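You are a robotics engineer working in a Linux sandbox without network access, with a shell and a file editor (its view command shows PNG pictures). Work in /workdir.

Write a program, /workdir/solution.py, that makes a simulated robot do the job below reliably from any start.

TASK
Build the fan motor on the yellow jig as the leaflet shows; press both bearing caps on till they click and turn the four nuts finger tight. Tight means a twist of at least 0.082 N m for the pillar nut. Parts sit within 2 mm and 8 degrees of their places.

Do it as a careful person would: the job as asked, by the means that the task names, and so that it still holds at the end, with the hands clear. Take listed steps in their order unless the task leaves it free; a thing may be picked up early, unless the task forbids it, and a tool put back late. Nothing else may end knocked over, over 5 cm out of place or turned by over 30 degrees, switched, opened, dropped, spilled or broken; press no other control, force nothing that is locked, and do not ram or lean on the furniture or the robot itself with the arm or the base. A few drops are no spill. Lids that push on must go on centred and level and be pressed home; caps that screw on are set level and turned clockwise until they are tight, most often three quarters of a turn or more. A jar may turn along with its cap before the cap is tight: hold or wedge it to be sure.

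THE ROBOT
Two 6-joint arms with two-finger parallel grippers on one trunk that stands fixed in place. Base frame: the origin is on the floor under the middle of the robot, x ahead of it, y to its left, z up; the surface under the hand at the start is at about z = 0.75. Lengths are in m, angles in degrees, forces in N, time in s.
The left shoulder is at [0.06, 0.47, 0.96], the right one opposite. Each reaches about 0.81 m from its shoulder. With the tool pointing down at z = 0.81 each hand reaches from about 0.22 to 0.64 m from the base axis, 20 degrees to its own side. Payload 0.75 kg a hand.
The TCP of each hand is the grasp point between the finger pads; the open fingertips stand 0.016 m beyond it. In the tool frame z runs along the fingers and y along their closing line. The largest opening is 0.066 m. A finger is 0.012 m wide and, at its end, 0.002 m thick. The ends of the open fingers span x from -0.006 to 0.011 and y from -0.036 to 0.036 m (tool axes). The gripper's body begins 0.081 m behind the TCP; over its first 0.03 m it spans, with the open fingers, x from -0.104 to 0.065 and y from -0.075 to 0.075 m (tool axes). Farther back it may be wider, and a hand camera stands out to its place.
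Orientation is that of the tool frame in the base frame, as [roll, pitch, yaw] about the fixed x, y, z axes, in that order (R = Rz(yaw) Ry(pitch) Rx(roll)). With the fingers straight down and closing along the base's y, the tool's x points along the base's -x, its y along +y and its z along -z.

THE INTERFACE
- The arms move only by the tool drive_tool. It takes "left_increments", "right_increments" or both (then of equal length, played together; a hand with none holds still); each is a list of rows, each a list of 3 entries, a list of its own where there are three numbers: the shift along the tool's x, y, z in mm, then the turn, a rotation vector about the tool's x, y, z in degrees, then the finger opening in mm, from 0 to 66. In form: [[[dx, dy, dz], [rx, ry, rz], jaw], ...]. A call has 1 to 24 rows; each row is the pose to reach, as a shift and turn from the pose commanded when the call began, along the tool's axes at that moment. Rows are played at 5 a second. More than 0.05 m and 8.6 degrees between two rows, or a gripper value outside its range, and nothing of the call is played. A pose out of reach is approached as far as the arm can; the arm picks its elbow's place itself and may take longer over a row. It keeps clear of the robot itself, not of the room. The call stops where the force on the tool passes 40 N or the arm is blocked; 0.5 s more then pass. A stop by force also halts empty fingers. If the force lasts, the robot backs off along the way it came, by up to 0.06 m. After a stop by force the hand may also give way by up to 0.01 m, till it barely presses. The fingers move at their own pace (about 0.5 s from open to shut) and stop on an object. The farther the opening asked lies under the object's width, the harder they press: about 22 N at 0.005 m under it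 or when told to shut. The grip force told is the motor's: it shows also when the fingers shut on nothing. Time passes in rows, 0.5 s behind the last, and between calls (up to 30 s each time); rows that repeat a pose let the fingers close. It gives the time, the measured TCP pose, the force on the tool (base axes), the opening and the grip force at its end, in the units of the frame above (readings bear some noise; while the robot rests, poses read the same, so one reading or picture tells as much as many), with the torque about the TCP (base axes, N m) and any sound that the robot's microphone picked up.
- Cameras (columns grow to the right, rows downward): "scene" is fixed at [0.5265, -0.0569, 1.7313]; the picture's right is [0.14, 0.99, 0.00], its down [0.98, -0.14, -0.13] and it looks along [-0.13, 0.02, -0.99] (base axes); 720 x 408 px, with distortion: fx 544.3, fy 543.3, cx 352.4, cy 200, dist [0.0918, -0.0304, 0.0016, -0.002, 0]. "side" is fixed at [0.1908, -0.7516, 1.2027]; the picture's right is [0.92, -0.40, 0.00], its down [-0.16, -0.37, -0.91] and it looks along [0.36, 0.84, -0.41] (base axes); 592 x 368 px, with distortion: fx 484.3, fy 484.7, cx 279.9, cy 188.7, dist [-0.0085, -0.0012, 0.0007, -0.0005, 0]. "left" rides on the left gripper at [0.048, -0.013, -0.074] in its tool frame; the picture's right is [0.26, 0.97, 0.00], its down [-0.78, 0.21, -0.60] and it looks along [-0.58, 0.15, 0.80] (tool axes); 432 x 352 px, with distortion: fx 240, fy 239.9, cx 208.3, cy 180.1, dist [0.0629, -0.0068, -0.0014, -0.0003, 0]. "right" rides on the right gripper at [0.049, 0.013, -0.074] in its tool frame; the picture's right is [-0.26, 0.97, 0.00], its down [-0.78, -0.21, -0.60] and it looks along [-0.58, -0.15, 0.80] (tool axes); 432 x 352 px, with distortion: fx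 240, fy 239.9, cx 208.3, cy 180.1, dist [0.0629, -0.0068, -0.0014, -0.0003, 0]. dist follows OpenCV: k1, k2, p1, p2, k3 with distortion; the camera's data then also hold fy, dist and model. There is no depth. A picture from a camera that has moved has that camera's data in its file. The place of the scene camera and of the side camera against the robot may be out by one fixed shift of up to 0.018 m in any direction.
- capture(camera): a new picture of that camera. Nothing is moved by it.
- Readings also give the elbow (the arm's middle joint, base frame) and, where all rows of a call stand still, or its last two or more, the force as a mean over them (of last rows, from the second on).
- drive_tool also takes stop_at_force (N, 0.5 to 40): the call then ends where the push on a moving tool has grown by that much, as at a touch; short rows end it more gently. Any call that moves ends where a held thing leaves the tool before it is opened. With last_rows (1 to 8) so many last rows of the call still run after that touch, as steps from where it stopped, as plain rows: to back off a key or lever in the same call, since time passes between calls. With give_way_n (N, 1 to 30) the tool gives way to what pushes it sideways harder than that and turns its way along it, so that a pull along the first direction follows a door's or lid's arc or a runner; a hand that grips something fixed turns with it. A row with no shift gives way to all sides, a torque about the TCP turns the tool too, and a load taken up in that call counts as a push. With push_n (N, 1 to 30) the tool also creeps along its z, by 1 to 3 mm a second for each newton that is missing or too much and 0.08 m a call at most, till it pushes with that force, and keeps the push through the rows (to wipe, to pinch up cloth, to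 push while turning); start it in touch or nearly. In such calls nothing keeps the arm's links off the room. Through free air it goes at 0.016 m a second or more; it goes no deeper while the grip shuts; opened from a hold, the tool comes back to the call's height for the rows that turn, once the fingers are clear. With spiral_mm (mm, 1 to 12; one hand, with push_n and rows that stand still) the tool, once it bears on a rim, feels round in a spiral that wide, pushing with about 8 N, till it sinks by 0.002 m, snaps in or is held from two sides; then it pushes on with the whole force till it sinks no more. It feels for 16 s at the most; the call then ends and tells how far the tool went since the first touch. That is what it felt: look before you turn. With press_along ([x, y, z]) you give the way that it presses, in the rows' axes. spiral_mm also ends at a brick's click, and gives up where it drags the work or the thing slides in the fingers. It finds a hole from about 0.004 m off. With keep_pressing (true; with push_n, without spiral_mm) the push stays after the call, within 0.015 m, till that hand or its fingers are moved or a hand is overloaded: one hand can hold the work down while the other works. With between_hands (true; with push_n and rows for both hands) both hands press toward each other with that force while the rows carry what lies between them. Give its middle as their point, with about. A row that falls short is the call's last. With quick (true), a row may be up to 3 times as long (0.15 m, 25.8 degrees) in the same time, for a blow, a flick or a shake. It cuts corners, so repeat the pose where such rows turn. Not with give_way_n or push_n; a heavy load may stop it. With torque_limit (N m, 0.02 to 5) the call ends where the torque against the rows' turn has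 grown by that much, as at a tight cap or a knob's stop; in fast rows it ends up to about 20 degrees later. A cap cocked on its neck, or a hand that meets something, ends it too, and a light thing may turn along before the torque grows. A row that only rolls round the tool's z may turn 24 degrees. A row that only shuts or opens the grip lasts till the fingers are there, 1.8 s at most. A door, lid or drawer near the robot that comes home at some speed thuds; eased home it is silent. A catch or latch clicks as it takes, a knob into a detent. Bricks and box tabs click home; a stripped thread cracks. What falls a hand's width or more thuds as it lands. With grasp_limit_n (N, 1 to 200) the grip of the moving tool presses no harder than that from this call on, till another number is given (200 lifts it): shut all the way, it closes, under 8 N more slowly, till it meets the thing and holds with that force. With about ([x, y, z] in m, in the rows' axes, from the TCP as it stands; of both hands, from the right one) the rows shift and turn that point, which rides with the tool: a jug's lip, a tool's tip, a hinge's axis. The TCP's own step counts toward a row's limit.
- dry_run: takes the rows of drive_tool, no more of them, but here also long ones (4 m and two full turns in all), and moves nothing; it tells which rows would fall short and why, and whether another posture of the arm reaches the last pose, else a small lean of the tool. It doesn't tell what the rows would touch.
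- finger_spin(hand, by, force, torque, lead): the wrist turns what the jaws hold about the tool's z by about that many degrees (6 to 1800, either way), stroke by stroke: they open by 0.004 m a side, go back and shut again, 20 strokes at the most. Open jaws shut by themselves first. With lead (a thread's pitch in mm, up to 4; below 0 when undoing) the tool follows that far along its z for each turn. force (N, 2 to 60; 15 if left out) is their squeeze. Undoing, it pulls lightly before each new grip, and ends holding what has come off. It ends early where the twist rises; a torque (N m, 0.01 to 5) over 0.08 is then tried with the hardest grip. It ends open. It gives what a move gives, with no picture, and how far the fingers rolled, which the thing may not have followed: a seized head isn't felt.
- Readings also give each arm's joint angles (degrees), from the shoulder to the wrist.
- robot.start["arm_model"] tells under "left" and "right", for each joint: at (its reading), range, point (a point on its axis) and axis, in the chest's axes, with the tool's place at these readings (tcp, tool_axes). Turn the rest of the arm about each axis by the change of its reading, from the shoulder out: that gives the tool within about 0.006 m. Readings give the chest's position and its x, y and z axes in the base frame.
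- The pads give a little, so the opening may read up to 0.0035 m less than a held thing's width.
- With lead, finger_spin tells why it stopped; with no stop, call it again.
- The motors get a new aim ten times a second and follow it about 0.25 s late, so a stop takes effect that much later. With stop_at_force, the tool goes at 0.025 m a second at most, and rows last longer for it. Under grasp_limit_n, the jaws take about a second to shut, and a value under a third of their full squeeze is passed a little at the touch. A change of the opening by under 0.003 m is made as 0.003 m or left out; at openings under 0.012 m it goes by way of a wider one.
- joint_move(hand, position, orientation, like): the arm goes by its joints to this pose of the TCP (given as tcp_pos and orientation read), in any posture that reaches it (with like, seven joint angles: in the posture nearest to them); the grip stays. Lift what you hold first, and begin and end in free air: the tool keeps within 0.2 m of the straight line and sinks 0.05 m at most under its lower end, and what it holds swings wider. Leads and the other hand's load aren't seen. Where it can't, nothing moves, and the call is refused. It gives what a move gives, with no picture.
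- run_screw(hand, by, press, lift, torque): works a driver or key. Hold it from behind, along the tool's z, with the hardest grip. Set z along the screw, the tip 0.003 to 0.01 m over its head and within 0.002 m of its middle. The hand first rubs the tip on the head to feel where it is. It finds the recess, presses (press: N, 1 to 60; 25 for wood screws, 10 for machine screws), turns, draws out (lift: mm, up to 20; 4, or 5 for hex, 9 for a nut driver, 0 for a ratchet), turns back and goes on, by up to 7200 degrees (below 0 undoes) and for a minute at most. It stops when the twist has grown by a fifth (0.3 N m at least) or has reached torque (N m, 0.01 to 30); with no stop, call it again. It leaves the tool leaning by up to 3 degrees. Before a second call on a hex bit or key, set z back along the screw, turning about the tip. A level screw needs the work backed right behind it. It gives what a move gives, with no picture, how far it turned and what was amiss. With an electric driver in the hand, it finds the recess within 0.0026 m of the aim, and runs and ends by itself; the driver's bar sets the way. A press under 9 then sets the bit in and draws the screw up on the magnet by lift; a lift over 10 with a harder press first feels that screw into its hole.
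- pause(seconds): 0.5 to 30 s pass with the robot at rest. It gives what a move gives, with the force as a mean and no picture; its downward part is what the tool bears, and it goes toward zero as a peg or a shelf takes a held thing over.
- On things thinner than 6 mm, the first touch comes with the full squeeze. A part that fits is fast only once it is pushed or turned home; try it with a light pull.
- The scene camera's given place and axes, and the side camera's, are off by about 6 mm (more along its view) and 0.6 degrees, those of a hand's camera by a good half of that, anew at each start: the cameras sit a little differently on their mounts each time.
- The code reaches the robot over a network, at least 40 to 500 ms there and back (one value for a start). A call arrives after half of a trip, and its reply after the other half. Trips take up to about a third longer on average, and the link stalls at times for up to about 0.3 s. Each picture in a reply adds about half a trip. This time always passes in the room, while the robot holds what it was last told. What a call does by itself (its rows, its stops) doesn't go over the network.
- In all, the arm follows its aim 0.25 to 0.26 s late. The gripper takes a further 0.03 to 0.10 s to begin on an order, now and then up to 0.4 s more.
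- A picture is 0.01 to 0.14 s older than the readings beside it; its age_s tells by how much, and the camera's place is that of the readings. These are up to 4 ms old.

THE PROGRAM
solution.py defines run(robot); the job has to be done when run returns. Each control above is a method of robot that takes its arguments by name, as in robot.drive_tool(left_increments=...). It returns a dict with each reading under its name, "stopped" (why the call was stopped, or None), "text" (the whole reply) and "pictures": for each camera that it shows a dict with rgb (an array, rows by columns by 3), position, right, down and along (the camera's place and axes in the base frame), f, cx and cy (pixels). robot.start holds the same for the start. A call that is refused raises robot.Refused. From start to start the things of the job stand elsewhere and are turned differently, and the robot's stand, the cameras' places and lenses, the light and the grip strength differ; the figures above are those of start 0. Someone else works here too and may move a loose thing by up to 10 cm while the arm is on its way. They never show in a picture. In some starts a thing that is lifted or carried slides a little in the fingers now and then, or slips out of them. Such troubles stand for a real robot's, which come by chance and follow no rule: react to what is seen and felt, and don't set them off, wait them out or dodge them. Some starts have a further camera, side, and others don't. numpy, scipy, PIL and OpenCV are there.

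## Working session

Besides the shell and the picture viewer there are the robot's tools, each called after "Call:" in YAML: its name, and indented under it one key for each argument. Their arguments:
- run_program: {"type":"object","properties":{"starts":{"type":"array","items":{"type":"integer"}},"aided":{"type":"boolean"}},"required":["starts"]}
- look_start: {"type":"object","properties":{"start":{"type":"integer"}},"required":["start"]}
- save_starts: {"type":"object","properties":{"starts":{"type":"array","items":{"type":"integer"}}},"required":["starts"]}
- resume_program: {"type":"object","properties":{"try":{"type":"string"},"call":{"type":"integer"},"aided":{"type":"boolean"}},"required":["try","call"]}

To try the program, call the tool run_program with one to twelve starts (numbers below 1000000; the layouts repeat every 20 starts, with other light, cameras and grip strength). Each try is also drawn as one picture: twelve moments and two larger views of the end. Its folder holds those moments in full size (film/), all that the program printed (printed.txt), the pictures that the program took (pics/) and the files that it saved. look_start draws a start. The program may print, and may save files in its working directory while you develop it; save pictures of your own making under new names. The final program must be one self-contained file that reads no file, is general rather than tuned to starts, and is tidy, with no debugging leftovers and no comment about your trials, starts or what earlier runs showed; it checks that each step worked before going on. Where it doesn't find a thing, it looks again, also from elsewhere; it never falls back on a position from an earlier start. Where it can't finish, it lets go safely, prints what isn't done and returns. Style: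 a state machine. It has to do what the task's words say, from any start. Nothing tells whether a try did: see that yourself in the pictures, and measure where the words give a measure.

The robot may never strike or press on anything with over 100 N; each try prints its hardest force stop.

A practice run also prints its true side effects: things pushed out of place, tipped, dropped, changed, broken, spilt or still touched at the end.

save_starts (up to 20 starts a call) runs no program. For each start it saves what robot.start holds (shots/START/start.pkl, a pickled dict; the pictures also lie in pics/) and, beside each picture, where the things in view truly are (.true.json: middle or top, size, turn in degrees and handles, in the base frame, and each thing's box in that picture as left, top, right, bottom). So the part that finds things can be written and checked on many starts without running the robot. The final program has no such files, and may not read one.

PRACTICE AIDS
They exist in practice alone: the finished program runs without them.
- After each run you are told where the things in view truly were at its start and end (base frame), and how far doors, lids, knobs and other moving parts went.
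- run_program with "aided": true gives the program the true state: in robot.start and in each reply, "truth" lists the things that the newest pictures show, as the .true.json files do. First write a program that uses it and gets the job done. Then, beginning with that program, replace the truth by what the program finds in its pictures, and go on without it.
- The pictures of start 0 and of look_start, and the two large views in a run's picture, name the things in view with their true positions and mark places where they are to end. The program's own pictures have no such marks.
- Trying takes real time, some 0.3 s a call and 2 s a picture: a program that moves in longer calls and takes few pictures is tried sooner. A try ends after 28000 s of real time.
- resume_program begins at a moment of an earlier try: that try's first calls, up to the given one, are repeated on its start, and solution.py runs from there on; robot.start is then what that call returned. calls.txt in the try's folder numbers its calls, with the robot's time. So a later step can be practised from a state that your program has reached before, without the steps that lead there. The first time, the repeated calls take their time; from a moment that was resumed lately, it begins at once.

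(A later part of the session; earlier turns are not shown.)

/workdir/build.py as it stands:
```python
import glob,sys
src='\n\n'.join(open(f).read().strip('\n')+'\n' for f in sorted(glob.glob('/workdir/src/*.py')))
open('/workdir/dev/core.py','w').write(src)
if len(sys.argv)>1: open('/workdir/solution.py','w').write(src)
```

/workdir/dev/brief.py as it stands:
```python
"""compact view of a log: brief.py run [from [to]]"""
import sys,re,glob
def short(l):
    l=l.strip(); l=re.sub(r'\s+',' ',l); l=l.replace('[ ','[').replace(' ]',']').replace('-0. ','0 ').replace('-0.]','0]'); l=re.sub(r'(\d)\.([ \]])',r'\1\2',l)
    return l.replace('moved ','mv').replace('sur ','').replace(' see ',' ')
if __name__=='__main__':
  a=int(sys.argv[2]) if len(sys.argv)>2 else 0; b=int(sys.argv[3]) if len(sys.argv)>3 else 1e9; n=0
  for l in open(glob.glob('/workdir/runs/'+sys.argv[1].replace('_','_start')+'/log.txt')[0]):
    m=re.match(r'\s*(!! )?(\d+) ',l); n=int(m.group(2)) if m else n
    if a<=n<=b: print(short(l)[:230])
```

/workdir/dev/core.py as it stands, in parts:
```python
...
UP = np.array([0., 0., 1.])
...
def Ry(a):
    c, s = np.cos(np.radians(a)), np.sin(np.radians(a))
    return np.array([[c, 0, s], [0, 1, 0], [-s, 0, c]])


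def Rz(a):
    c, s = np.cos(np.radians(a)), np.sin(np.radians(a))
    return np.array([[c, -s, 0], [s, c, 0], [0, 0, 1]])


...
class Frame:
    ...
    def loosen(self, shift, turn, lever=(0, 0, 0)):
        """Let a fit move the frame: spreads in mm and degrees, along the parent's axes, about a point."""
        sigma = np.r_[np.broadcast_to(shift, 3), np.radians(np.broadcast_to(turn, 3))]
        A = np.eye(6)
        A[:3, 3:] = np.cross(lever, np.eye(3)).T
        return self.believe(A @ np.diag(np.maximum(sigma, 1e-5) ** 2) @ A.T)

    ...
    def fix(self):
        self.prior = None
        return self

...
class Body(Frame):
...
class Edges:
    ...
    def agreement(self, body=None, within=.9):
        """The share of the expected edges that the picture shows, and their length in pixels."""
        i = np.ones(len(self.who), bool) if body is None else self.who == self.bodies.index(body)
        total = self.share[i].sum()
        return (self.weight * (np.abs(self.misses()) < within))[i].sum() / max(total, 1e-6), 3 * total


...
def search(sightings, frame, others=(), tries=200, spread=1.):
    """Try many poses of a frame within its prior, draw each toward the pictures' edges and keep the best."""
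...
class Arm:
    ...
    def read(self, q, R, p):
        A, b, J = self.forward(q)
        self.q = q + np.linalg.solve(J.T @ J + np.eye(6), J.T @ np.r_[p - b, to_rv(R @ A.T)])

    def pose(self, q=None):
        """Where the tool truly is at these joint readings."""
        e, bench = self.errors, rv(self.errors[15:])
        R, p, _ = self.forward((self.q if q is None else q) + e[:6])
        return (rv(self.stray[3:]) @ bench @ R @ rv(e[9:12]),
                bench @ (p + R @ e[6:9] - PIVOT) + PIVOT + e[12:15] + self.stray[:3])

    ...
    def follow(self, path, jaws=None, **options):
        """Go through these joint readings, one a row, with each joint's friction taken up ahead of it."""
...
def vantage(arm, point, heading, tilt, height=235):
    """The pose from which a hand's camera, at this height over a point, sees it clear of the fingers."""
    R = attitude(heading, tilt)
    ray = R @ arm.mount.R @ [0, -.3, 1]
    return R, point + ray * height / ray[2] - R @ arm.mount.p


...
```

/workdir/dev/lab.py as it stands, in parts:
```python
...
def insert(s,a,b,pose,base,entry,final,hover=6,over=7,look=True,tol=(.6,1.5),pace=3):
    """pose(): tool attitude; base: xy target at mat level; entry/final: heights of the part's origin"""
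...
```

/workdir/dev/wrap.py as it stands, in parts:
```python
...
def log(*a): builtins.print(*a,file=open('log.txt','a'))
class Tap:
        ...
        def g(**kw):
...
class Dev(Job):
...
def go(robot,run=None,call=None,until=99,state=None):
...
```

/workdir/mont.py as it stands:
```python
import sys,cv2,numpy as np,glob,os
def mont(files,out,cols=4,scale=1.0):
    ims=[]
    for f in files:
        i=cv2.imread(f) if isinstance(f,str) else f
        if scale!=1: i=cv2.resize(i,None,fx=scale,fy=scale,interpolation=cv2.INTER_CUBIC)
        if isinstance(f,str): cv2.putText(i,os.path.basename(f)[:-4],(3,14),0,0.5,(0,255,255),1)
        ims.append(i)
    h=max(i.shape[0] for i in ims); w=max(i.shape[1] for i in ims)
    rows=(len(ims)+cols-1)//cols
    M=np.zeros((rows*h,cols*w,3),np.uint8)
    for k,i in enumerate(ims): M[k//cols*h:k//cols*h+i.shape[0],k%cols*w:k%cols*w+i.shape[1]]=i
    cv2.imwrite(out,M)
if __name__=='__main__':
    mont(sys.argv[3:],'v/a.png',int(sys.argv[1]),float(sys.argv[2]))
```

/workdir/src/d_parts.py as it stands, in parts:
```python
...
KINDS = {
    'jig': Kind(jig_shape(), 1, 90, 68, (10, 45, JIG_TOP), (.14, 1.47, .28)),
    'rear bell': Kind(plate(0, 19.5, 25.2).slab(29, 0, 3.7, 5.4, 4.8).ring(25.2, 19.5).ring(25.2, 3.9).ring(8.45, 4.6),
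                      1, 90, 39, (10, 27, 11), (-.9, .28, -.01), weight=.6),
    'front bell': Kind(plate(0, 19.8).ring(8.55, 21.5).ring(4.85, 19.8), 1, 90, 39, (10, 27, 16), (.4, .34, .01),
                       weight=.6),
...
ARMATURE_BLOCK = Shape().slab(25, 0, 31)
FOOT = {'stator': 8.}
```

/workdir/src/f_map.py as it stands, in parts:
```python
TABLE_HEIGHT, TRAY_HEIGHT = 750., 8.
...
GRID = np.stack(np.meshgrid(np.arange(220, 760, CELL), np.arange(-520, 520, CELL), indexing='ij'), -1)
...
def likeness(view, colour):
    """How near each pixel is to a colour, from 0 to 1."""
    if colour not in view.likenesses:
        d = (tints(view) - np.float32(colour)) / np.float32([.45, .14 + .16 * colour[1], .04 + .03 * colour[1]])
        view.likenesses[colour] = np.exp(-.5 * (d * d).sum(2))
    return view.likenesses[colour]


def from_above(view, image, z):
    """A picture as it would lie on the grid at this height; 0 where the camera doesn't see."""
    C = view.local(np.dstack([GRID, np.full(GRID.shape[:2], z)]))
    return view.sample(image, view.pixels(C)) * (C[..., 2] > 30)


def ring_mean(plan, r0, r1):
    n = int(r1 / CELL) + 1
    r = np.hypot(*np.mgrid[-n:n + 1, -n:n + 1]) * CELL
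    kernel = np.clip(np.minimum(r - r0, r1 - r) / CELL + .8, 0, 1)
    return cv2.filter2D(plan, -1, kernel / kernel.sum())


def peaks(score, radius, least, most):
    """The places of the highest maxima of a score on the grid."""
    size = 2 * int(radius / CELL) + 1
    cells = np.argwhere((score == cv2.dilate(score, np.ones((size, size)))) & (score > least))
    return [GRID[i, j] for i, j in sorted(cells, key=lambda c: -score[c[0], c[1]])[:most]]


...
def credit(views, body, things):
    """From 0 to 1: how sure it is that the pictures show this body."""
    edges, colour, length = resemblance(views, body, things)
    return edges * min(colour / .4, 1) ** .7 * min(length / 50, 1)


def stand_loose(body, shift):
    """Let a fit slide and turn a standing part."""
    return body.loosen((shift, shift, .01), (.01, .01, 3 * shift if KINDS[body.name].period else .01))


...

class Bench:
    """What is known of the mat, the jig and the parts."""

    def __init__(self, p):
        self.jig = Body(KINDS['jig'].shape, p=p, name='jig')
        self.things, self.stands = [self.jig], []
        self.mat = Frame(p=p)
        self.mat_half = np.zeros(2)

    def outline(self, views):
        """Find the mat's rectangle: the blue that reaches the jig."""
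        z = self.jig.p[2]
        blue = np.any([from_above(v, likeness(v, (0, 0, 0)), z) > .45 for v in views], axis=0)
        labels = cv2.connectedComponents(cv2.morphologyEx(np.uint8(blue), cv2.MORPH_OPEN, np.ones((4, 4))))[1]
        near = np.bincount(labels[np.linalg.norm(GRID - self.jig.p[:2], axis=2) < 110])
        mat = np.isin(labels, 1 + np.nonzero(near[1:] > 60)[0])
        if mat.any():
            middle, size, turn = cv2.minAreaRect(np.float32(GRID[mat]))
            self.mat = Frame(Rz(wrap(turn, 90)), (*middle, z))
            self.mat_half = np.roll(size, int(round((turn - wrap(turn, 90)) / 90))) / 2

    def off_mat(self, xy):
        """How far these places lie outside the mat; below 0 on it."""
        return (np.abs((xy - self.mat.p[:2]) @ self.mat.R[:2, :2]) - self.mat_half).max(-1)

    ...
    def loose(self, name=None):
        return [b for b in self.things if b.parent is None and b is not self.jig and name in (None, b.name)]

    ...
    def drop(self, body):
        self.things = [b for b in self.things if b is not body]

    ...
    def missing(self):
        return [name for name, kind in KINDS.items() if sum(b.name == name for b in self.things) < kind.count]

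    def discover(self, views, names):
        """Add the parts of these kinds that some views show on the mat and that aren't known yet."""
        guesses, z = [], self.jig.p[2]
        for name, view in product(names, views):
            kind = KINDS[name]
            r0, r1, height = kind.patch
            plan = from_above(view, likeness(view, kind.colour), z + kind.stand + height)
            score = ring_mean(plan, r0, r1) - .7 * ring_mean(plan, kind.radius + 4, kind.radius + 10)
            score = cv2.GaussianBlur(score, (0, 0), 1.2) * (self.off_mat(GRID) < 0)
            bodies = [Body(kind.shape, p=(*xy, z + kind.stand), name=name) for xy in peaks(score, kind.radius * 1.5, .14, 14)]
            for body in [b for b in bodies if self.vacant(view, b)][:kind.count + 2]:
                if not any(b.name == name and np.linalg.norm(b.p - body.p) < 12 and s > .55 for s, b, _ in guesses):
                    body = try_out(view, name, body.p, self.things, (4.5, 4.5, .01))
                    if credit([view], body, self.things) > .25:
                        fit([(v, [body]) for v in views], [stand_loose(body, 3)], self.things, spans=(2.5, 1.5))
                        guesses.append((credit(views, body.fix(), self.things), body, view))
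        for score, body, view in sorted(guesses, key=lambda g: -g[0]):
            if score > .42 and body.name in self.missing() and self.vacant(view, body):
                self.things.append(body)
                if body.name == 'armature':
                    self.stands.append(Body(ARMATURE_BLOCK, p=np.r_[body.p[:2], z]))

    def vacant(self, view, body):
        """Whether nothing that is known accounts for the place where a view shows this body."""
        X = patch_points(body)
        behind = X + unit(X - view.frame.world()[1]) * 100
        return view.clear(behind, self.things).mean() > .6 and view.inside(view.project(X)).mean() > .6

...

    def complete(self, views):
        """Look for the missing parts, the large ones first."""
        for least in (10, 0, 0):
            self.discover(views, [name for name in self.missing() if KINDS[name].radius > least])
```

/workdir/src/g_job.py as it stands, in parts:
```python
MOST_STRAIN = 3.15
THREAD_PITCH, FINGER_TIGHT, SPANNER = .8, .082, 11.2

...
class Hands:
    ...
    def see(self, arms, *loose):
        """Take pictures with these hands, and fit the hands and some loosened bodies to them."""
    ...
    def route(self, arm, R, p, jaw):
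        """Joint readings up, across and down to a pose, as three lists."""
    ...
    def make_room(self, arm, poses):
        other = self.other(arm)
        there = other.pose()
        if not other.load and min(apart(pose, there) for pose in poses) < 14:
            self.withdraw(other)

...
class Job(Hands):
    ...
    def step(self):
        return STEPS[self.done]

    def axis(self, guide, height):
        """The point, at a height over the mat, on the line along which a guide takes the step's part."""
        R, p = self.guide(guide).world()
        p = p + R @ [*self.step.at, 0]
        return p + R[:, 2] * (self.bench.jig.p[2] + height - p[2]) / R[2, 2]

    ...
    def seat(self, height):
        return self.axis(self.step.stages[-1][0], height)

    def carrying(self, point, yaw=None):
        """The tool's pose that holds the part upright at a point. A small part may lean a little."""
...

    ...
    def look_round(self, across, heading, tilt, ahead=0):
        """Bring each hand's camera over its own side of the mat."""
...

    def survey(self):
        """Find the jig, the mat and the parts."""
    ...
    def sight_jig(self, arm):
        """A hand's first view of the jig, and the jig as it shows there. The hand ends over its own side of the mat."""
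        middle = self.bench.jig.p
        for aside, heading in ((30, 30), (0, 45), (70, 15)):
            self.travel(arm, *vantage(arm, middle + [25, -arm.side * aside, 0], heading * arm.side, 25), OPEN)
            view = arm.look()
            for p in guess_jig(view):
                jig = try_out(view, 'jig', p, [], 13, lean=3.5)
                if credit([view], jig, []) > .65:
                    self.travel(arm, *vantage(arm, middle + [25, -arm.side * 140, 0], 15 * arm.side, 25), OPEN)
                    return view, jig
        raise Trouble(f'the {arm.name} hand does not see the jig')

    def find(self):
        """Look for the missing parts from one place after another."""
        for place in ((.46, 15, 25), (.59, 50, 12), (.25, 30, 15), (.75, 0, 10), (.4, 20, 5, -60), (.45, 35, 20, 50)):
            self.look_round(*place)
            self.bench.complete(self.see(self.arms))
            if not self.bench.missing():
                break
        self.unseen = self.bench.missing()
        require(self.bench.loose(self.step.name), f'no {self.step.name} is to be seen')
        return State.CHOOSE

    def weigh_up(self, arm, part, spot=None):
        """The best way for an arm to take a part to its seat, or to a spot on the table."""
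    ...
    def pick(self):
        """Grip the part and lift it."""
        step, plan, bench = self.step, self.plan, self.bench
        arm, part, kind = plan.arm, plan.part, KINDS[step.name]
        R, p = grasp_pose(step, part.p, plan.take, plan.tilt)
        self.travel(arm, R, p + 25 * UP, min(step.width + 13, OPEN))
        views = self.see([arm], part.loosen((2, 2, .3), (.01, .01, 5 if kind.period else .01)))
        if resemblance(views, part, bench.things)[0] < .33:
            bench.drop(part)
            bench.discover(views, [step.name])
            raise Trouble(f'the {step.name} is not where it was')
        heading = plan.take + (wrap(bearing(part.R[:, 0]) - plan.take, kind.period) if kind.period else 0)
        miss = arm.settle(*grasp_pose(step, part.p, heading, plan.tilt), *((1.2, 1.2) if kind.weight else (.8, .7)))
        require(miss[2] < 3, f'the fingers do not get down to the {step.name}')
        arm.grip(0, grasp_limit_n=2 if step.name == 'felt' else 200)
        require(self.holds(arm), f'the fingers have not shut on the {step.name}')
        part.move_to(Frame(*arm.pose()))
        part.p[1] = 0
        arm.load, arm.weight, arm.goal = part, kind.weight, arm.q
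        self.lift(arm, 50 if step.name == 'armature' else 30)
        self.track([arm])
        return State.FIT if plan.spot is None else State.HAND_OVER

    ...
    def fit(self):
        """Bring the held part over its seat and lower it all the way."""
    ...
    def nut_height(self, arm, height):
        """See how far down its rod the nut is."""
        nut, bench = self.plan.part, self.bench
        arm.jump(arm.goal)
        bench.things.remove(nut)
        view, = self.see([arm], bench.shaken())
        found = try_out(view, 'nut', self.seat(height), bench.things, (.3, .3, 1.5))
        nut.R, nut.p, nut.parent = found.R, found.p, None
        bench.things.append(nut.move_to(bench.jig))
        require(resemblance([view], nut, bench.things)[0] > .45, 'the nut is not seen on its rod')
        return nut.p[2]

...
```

Call:
resume_program:
  try: "048_start101"
  call: 213

```text
start 101: the program ran to its end; ended at 375 s after 11 calls; force stops 0; side effects: none; picture: runs/049_start101/film.png
truly, at the start (base frame, m): rear end bell middle [0.475, 0.075, 0.768], turned -90.0 degrees; front end bell middle [0.475, -0.195, 0.769], turned -90.0 degrees; stator middle [0.585, 0.075, 0.778], turned -90.0 degrees; armature middle [0.595, 0.165, 0.825], turned -90.0 degrees; nylon spacer middle [0.595, 0.215, 0.764], turned -90.0 degrees; shaft bush middle [0.455, 0.155, 0.763], turned -90.0 degrees; felt ring middle [0.455, 0.208, 0.762], turned -90.0 degrees; shaft bush middle [0.455, -0.275, 0.763], turned -90.0 degrees; felt ring middle [0.455, -0.328, 0.762], turned -90.0 degrees; fibre washer middle [0.57, -0.175, 0.769], turned -90.0 degrees; fibre washer middle [0.57, -0.223, 0.769], turned -90.0 degrees; fibre washer middle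 [0.57, -0.271, 0.769], turned -90.0 degrees; fibre washer middle [0.57, -0.319, 0.769], turned -90.0 degrees; bearing cap middle [0.515, 0.175, 0.764], turned -90.0 degrees; bearing cap middle [0.515, -0.295, 0.764], turned -90.0 degrees; pillar nut middle [0.62, -0.175, 0.769], turned -90.0 degrees
truly, at the end (base frame, m): rear end bell middle [0.52, -0.059, 0.792], turned -90.0 degrees; front end bell middle [0.475, -0.195, 0.769], turned -90.0 degrees; stator middle [0.521, -0.059, 0.812], turned -90.0 degrees; armature middle [0.595, 0.165, 0.825], turned -90.0 degrees; nylon spacer middle [0.595, 0.215, 0.764], turned -90.0 degrees; shaft bush middle [0.52, -0.06, 0.791], turned -62.0 degrees; felt ring middle [0.52, -0.06, 0.792], turned -61.0 degrees; shaft bush middle [0.455, -0.275, 0.763], turned -90.0 degrees; felt ring middle [0.455, -0.328, 0.762], turned -90.0 degrees; fibre washer middle [0.57, -0.175, 0.769], turned -90.0 degrees; fibre washer middle [0.57, -0.223, 0.769], turned -90.0 degrees; fibre washer middle [0.57, -0.271, 0.769], turned -90.0 degrees; fibre washer middle [0.57, -0.319, 0.769], turned -90.0 degrees; bearing cap middle [0.52, -0.059, 0.793], turned -129.0 degrees; bearing cap middle [0.515, -0.295, 0.764], turned -90.0 degrees; pillar nut middle [0.62, -0.175, 0.769], turned -90.0 degrees
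State.NEXT
    217 wiggled 51.9 -> 48.1 [-3.1 -4.4 -1.8]
    218 release at 44.4 low 41.3 [-8.8 -9.2  4.4]
    224 see l 0.69/1888 sur [ 0.1 -0.1  0. ] 0.0 r 0.70/1626 sur [-0.6 -0.2 -0.5] 0.2 | stator 0.73 0.38 639 moved [0.5 0.7 0.3] [-0.  1. -0.] at [ 0.5  0.7 43.5] [-0.  1. -0.]
```

```bash
cd /workdir; python3 dev/brief.py 048_102 28 70; ls runs/048_start102/st; python3 mont.py 2 0.55 runs/048_start102/see/00{47,51,55,59,63,67}.jpg 2>&1 | tail -1; ls runs/048_start102/see | tr '\n' ' '
```

```text
29 l 0.75/2362 [-0.4 0.1 -0.4] 0.1 | rear bell 0.80 0.22 1267 mv[0 -0.1 -0.1] [0 0 0] at [-157.6 57.8 3] [0 0 90]
34 l 0.76/2219 [-0.2 -0.2 0.1] 0.0 | rear bell 0.88 0.49 994 mv[0.1 -0.1 -0.4] [0 0 0] at [-156.8 56.8 -7.7] [0 0 90]
34 t=75 CHOOSE 0 rear bell
plan 1.00 right [364.39 0.09 749.33] 22 0 2 None
34 t=75 PICK 0 rear bell
37 r 0.45/2610 [-0.4 -0.3 0.5] 0.1 | rear bell 0.16 0.00 1218 mv[2 0.3 0.1] [0 0 -1] at [-154.8 57.1 -7.6] [0 0 89]
>>> pick, step 1: the rear bell is not where it was
37 t=86 RECOVER 0 rear bell
40 t=94 CHOOSE 0 rear bell
40 t=94 FIND 0 rear bell
45 l 0.83/1416 [0.3 0.1 0.9] 0.0 r 0.75/2208 [1.1 0.1 0.9] 0.4
49 l 0.81/1425 [0.7 -0.2 0.4] 0.4 r 0.76/1609 [-0.8 -0.1 -0.6] 0.3
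53 l 0.83/1673 [0.1 -0.2 0.1] 0.1 r 0.80/2084 [0.4 0.1 0.2] 0.2
57 l 0.78/1077 [0.1 0.1 -0.1] 0.2 r 0.76/1698 [-0.7 0.1 -0.2] 0.2
61 l 0.86/1140 [0 0 0.2] 0.1 r 0.80/1841 [0.1 -0.1 -0.2] 0.1
65 l 0.86/1219 [0.3 -0.4 0.2] 0.1 r 0.78/1977 [0.1 -0.2 0.4] 0.1
>>> find, step 1: no rear bell is to be seen
map [521.23 -56.69 757.01] 1.9 [537.99 -53.5 757.01] [112.52 304.6] missing ['rear bell'] [('felt', 465, -327), ('felt', 448, 211), ('armature', 590, 171), ('front bell', 480, -193), ('cap', 523, -292), ('cap', 508, 179), ('stator
65 t=152 RECOVER 0 rear bell
65 t=152 FIND 0 rear bell
69 l 0.80/1450 [-0.2 0.2 0.4] 0.1 r 0.75/2240 [-0.3 0 -0.5] 0.1
113.pkl
15.pkl
19.pkl
34.pkl
37.pkl
40.pkl
65.pkl
89.pkl

0011.jpg 0015.jpg 0019.jpg 0021.jpg 0027.jpg 0029.jpg 0034.jpg 0037.jpg 0045.jpg 0049.jpg 0053.jpg 0057.jpg 0061.jpg 0065.jpg 0069.jpg 0073.jpg 0077.jpg 0081.jpg 0085.jpg 0089.jpg 0093.jpg 0097.jpg 0101.jpg 0105.jpg 0109.jpg 0113.jpg 0117.jpg 0121.jpg 0125.jpg 0129.jpg 0133.jpg 0137.jpg 
```

```bash
cd /workdir; python3 mont.py 2 0.55 runs/048_start102/see/00{45,49,53,57,61,65,37}.jpg
```

```text
(no output)
```

View /workdir/v/a.png

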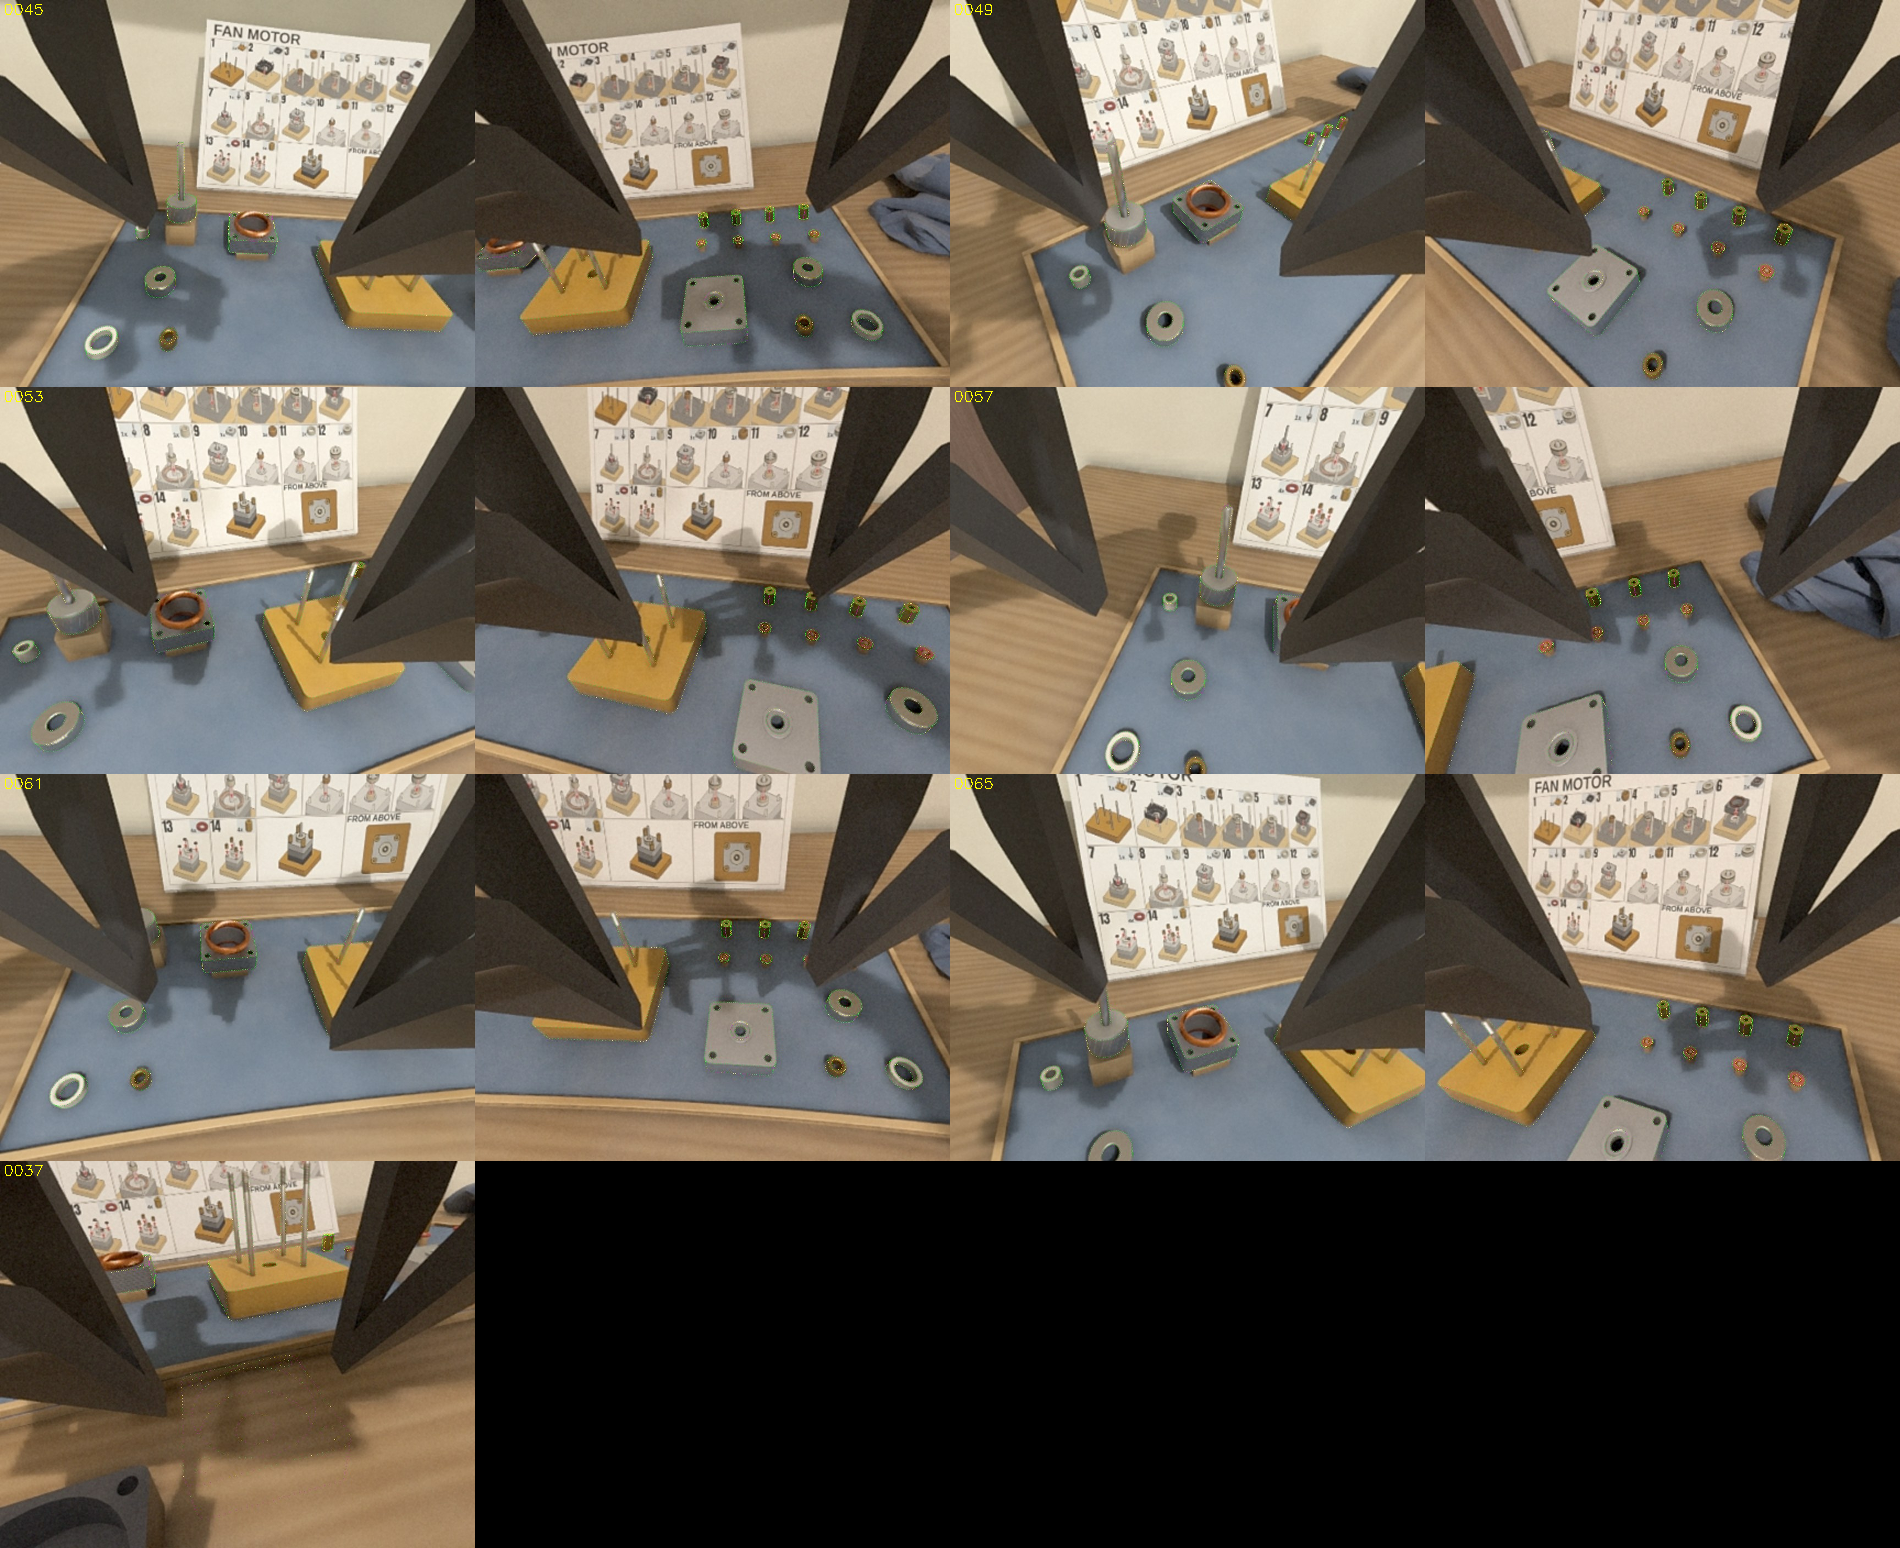

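```bash
cd /workdir; python3 - <<'E'
def edit(p,*pairs):
    s=open(p).read()
    for a,b in pairs:
        assert s.count(a)==1,(s.count(a),a); s=s.replace(a,b)
    open(p,'w').write(s)
open('dev/ed.py','w').write('''def edit(p,*pairs):
    s=open(p).read()
    for a,b in pairs:
        assert s.count(a)==1,(s.count(a),a); s=s.replace(a,b)
    open(p,'w').write(s)
def between(p,a,b,new):
    s=open(p).read(); i=s.index(a); j=s.index(b,i) if b else len(s); open(p,'w').write(s[:i]+new+s[j:])
''')
exec(open('dev/ed.py').read())
edit('src/d_parts.py',("FOOT = {'stator': 8.}","FOOT = {'stator': 8.}\nLYING = {'armature': 17.5, 'bush': 7.25, 'spacer': 7.5, 'nut': 5.9}"))
between('src/f_map.py','def stand_loose(','class Bench:','''def middle(body):
    """The middle of a part's main body, from its origin."""
    return body.R[:, 2] * body.shape.slabs[0, 5:].mean()


def lies(body):
    return abs(body.R[2, 2]) < .7


def stand_loose(body, shift):
    """Let a fit slide and turn a part on its floor."""
    turn = 3 * shift if KINDS[body.name].period or lies(body) else .01
    return body.loosen((shift, shift, .01), (.01, .01, turn), middle(body))


def try_out(view, guess, things, shift, lean=.01):
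    """The body, near a guess and turned any way, that fits a view best."""
    period, bodies = 360 if lies(guess) else KINDS[guess.name].period, []
    for yaw in np.arange(0, period or 1, 22.5):
        body = Body(guess.shape, Rz(yaw) @ guess.R, name=guess.name)
        body.p = guess.p + middle(guess) - middle(body)
        body.loosen(shift, (lean, lean, 10 if period else .01), middle(body))
        search([(view, [body])], body, things, tries=80 if lean < 1 else 400)
        found = fit([(view, [body])], [body], things, spans=(2.5, 1.5))[0]
        bodies.append((np.prod(found.agreement()) / (found.agreement()[1] + 30), body))
    return max(bodies, key=lambda b: b[0])[1].fix()


def make(name, p, R=None):
    return Body(KINDS[name].shape, R, p, name=name)


''')
between('src/f_map.py','    def discover(','    def vacant(','''    def berths(self, name, astray):
        """Where a part may be: the height of its middle, its axes, and the region of the grid.
        One that has gone astray may stand or lie anywhere on the mat or on the table."""
        z, half, off = self.jig.p[2], middle(make(name, UP))[2], self.off_mat(GRID)
        places = [(z + KINDS[name].stand + half, np.eye(3), off < 0)]
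        table = (off > 12) & (GRID[..., 0] < self.mat.p[0] + 40)
        for floor, region in ((z, off < 0), (z - TRAY_HEIGHT, table)) if astray else ():
            if name != 'armature' and (KINDS[name].stand or region is table):
                places.append((floor + FOOT.get(name, 0) + half, np.eye(3), region))
            if name in LYING:
                places.append((floor + LYING[name], Ry(90) @ Rz(90), region))
        return places

    def hints(self, view, name, z, R, region):
        """Bodies at the vacant places where a view shows the colour of a kind."""
        kind, body = KINDS[name], make(name, UP, R)
        r0, r1, height = (0, LYING[name], 0) if lies(body) else kind.patch
        plan = from_above(view, likeness(view, kind.colour), z + height - middle(body)[2])
        score = ring_mean(plan, r0, r1) - .7 * ring_mean(plan, kind.radius + 4, kind.radius + 10)
        score = cv2.GaussianBlur(score, (0, 0), 1.2) * region
        bodies = [make(name, np.r_[xy, z] - middle(body), R) for xy in peaks(score, kind.radius * 1.5, .14, 14)]
        return [b for b in bodies if self.vacant(view, b)][:kind.count + 2]

    def discover(self, views, names, astray=False):
        """Add the parts of these kinds that some views show and that aren't known yet."""
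        guesses = []
        for name, view in product(names, views):
            for berth in self.berths(name, astray):
                for hint in self.hints(view, name, *berth):
                    if not any(b.name == name and np.linalg.norm(b.p - hint.p) < 12 and abs(b.p[2] - hint.p[2]) < .5
                               and s > .55 for s, b, _ in guesses):
                        body = try_out(view, hint, self.things, (4.5, 4.5, .01))
                        if credit([view], body, self.things) > .25:
                            fit([(v, [body]) for v in views], [stand_loose(body, 3)], self.things, spans=(2.5, 1.5))
                            guesses.append((credit(views, body.fix(), self.things), body, view))
        for score, body, view in sorted(guesses, key=lambda g: -g[0]):
            if score > .42 and body.name in self.missing() and self.vacant(view, body):
                self.things.append(body)
                if body.name == 'armature' and not lies(body):
                    self.stands.append(Body(ARMATURE_BLOCK, p=np.r_[body.p[:2], self.jig.p[2]]))

''')
edit('src/f_map.py',("    def complete(self, views):","    def complete(self, views, astray=False):"),
 ("if KINDS[name].radius > least])","if KINDS[name].radius > least], astray)"))
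edit('src/g_job.py',("jig = try_out(view, 'jig', p, [], 13, lean=3.5)","jig = try_out(view, make('jig', p), [], 13, lean=3.5)"),
 ("found = try_out(view, 'nut', self.seat(height), bench.things, (.3, .3, 1.5))","found = try_out(view, make('nut', self.seat(height)), bench.things, (.3, .3, 1.5))"),
 ("""        for place in ((.46, 15, 25), (.59, 50, 12), (.25, 30, 15), (.75, 0, 10), (.4, 20, 5, -60), (.45, 35, 20, 50)):
            self.look_round(*place)
            self.bench.complete(self.see(self.arms))
""","""        for place in SEARCH_PLACES:
            self.look_round(*place)
            self.bench.complete(self.see(self.arms), astray=True)
"""),
 ("THREAD_PITCH, FINGER_TIGHT","""# Where the hands look for a lost part: how far to their own side, with what heading and tilt, and how far ahead.
SEARCH_PLACES = ((.46, 15, 25, 0), (.4, 20, 5, -60), (.3, 15, 5, -170), (.59, 50, 12, 0), (.25, 30, 15, 0),
                 (.75, 0, 10, 0), (.45, 35, 20, 50), (.85, 0, 5, -170))
THREAD_PITCH, FINGER_TIGHT"""),
 ("            bench.discover(views, [step.name])\n",""),
 ("middle = self.bench.jig.p\n","centre = self.bench.jig.p\n"),("vantage(arm, middle + [25, -arm.side * aside","vantage(arm, centre + [25, -arm.side * aside"),("vantage(arm, middle + [25, -arm.side * 140","vantage(arm, centre + [25, -arm.side * 140"))
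edit('src/f_map.py',("middle, size, turn = cv2.minAreaRect","centre, size, turn = cv2.minAreaRect"),("(*middle, z)","(*centre, z)"))
E
python3 build.py
cat > dev/drop.py <<'E'
from wrap import *
def scatter(robot,seed,order):
    rng=np.random.default_rng(seed); j=Dev(Tap(robot)); j.survey(); b=j.bench
    for d in order:
        try:
            j.done=d; st=j.step
            parts=b.loose(st.name); arm0=j.arms[st.hand=='right']
            plans=[j.weigh_up(a,p,np.array([356,0,750.])) for a in j.arms for p in parts]
            j.plan=max(plans,key=lambda p:min(p.score,.5)+.1*(p.arm is arm0)-np.linalg.norm(p.part.p-p.arm.shoulder)/5000)
            j.pick(); arm,part=j.plan.arm,j.plan.part
            table=rng.random()<.25 or st.name=='rear bell'
            R,p=j.carrying(np.array([356,-100*arm.side,790.]) if table else j.axis('jig',112 if d<5 else 156),0)
            up,ac,dn=j.route(arm,R,p,0); path=up+ac; j.make_room(arm,[arm.pose(q) for q in path])
            k=int((rng.uniform(.8,1) if table else rng.uniform(.15,.75))*len(path)); path=path[:k+3]
            log('DROP',st.name,arm.pose(path[k])[1]-b.jig.p)
            arm.load=None; arm.weight=0; b.drop(part)
            try: arm.follow(path+[path[-1]]*3,[0]*k+[min(st.width+12,66)]*(len(path)+3-k),grasp_limit_n=200)
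            except Slip: pass
        except Exception as e: log('fail',d,repr(e)); j.plan.arm.load=None
    V=[]
    for place in SEARCH_PLACES:
        try: j.look_round(*place); V.append(j.see(j.arms))
        except Exception as e: log('fail',place,repr(e))
    j.last=None; pickle.dump((j,V),open('drop.pkl','wb')); print('END',j.robot.n)
E
cat > solution.py <<'E'
import sys,os; sys.path.insert(0,'/workdir/dev')
from wrap import go
from drop import scatter
def run(robot):
    s=int(os.getcwd().split('start')[-1])
    if s==119: scatter(robot,s,[1,8,2,9,3,10,6,11,15,12,16,5])
    elif s==120: scatter(robot,s,[15,16,17,11,12,8,6,1,3,5,0,7])
    elif s==121: scatter(robot,s,[0,5,6,1,2,15,11,8,10,16,13,4])
    else: go(robot,until=15)
E
```

```text
(no output)
```

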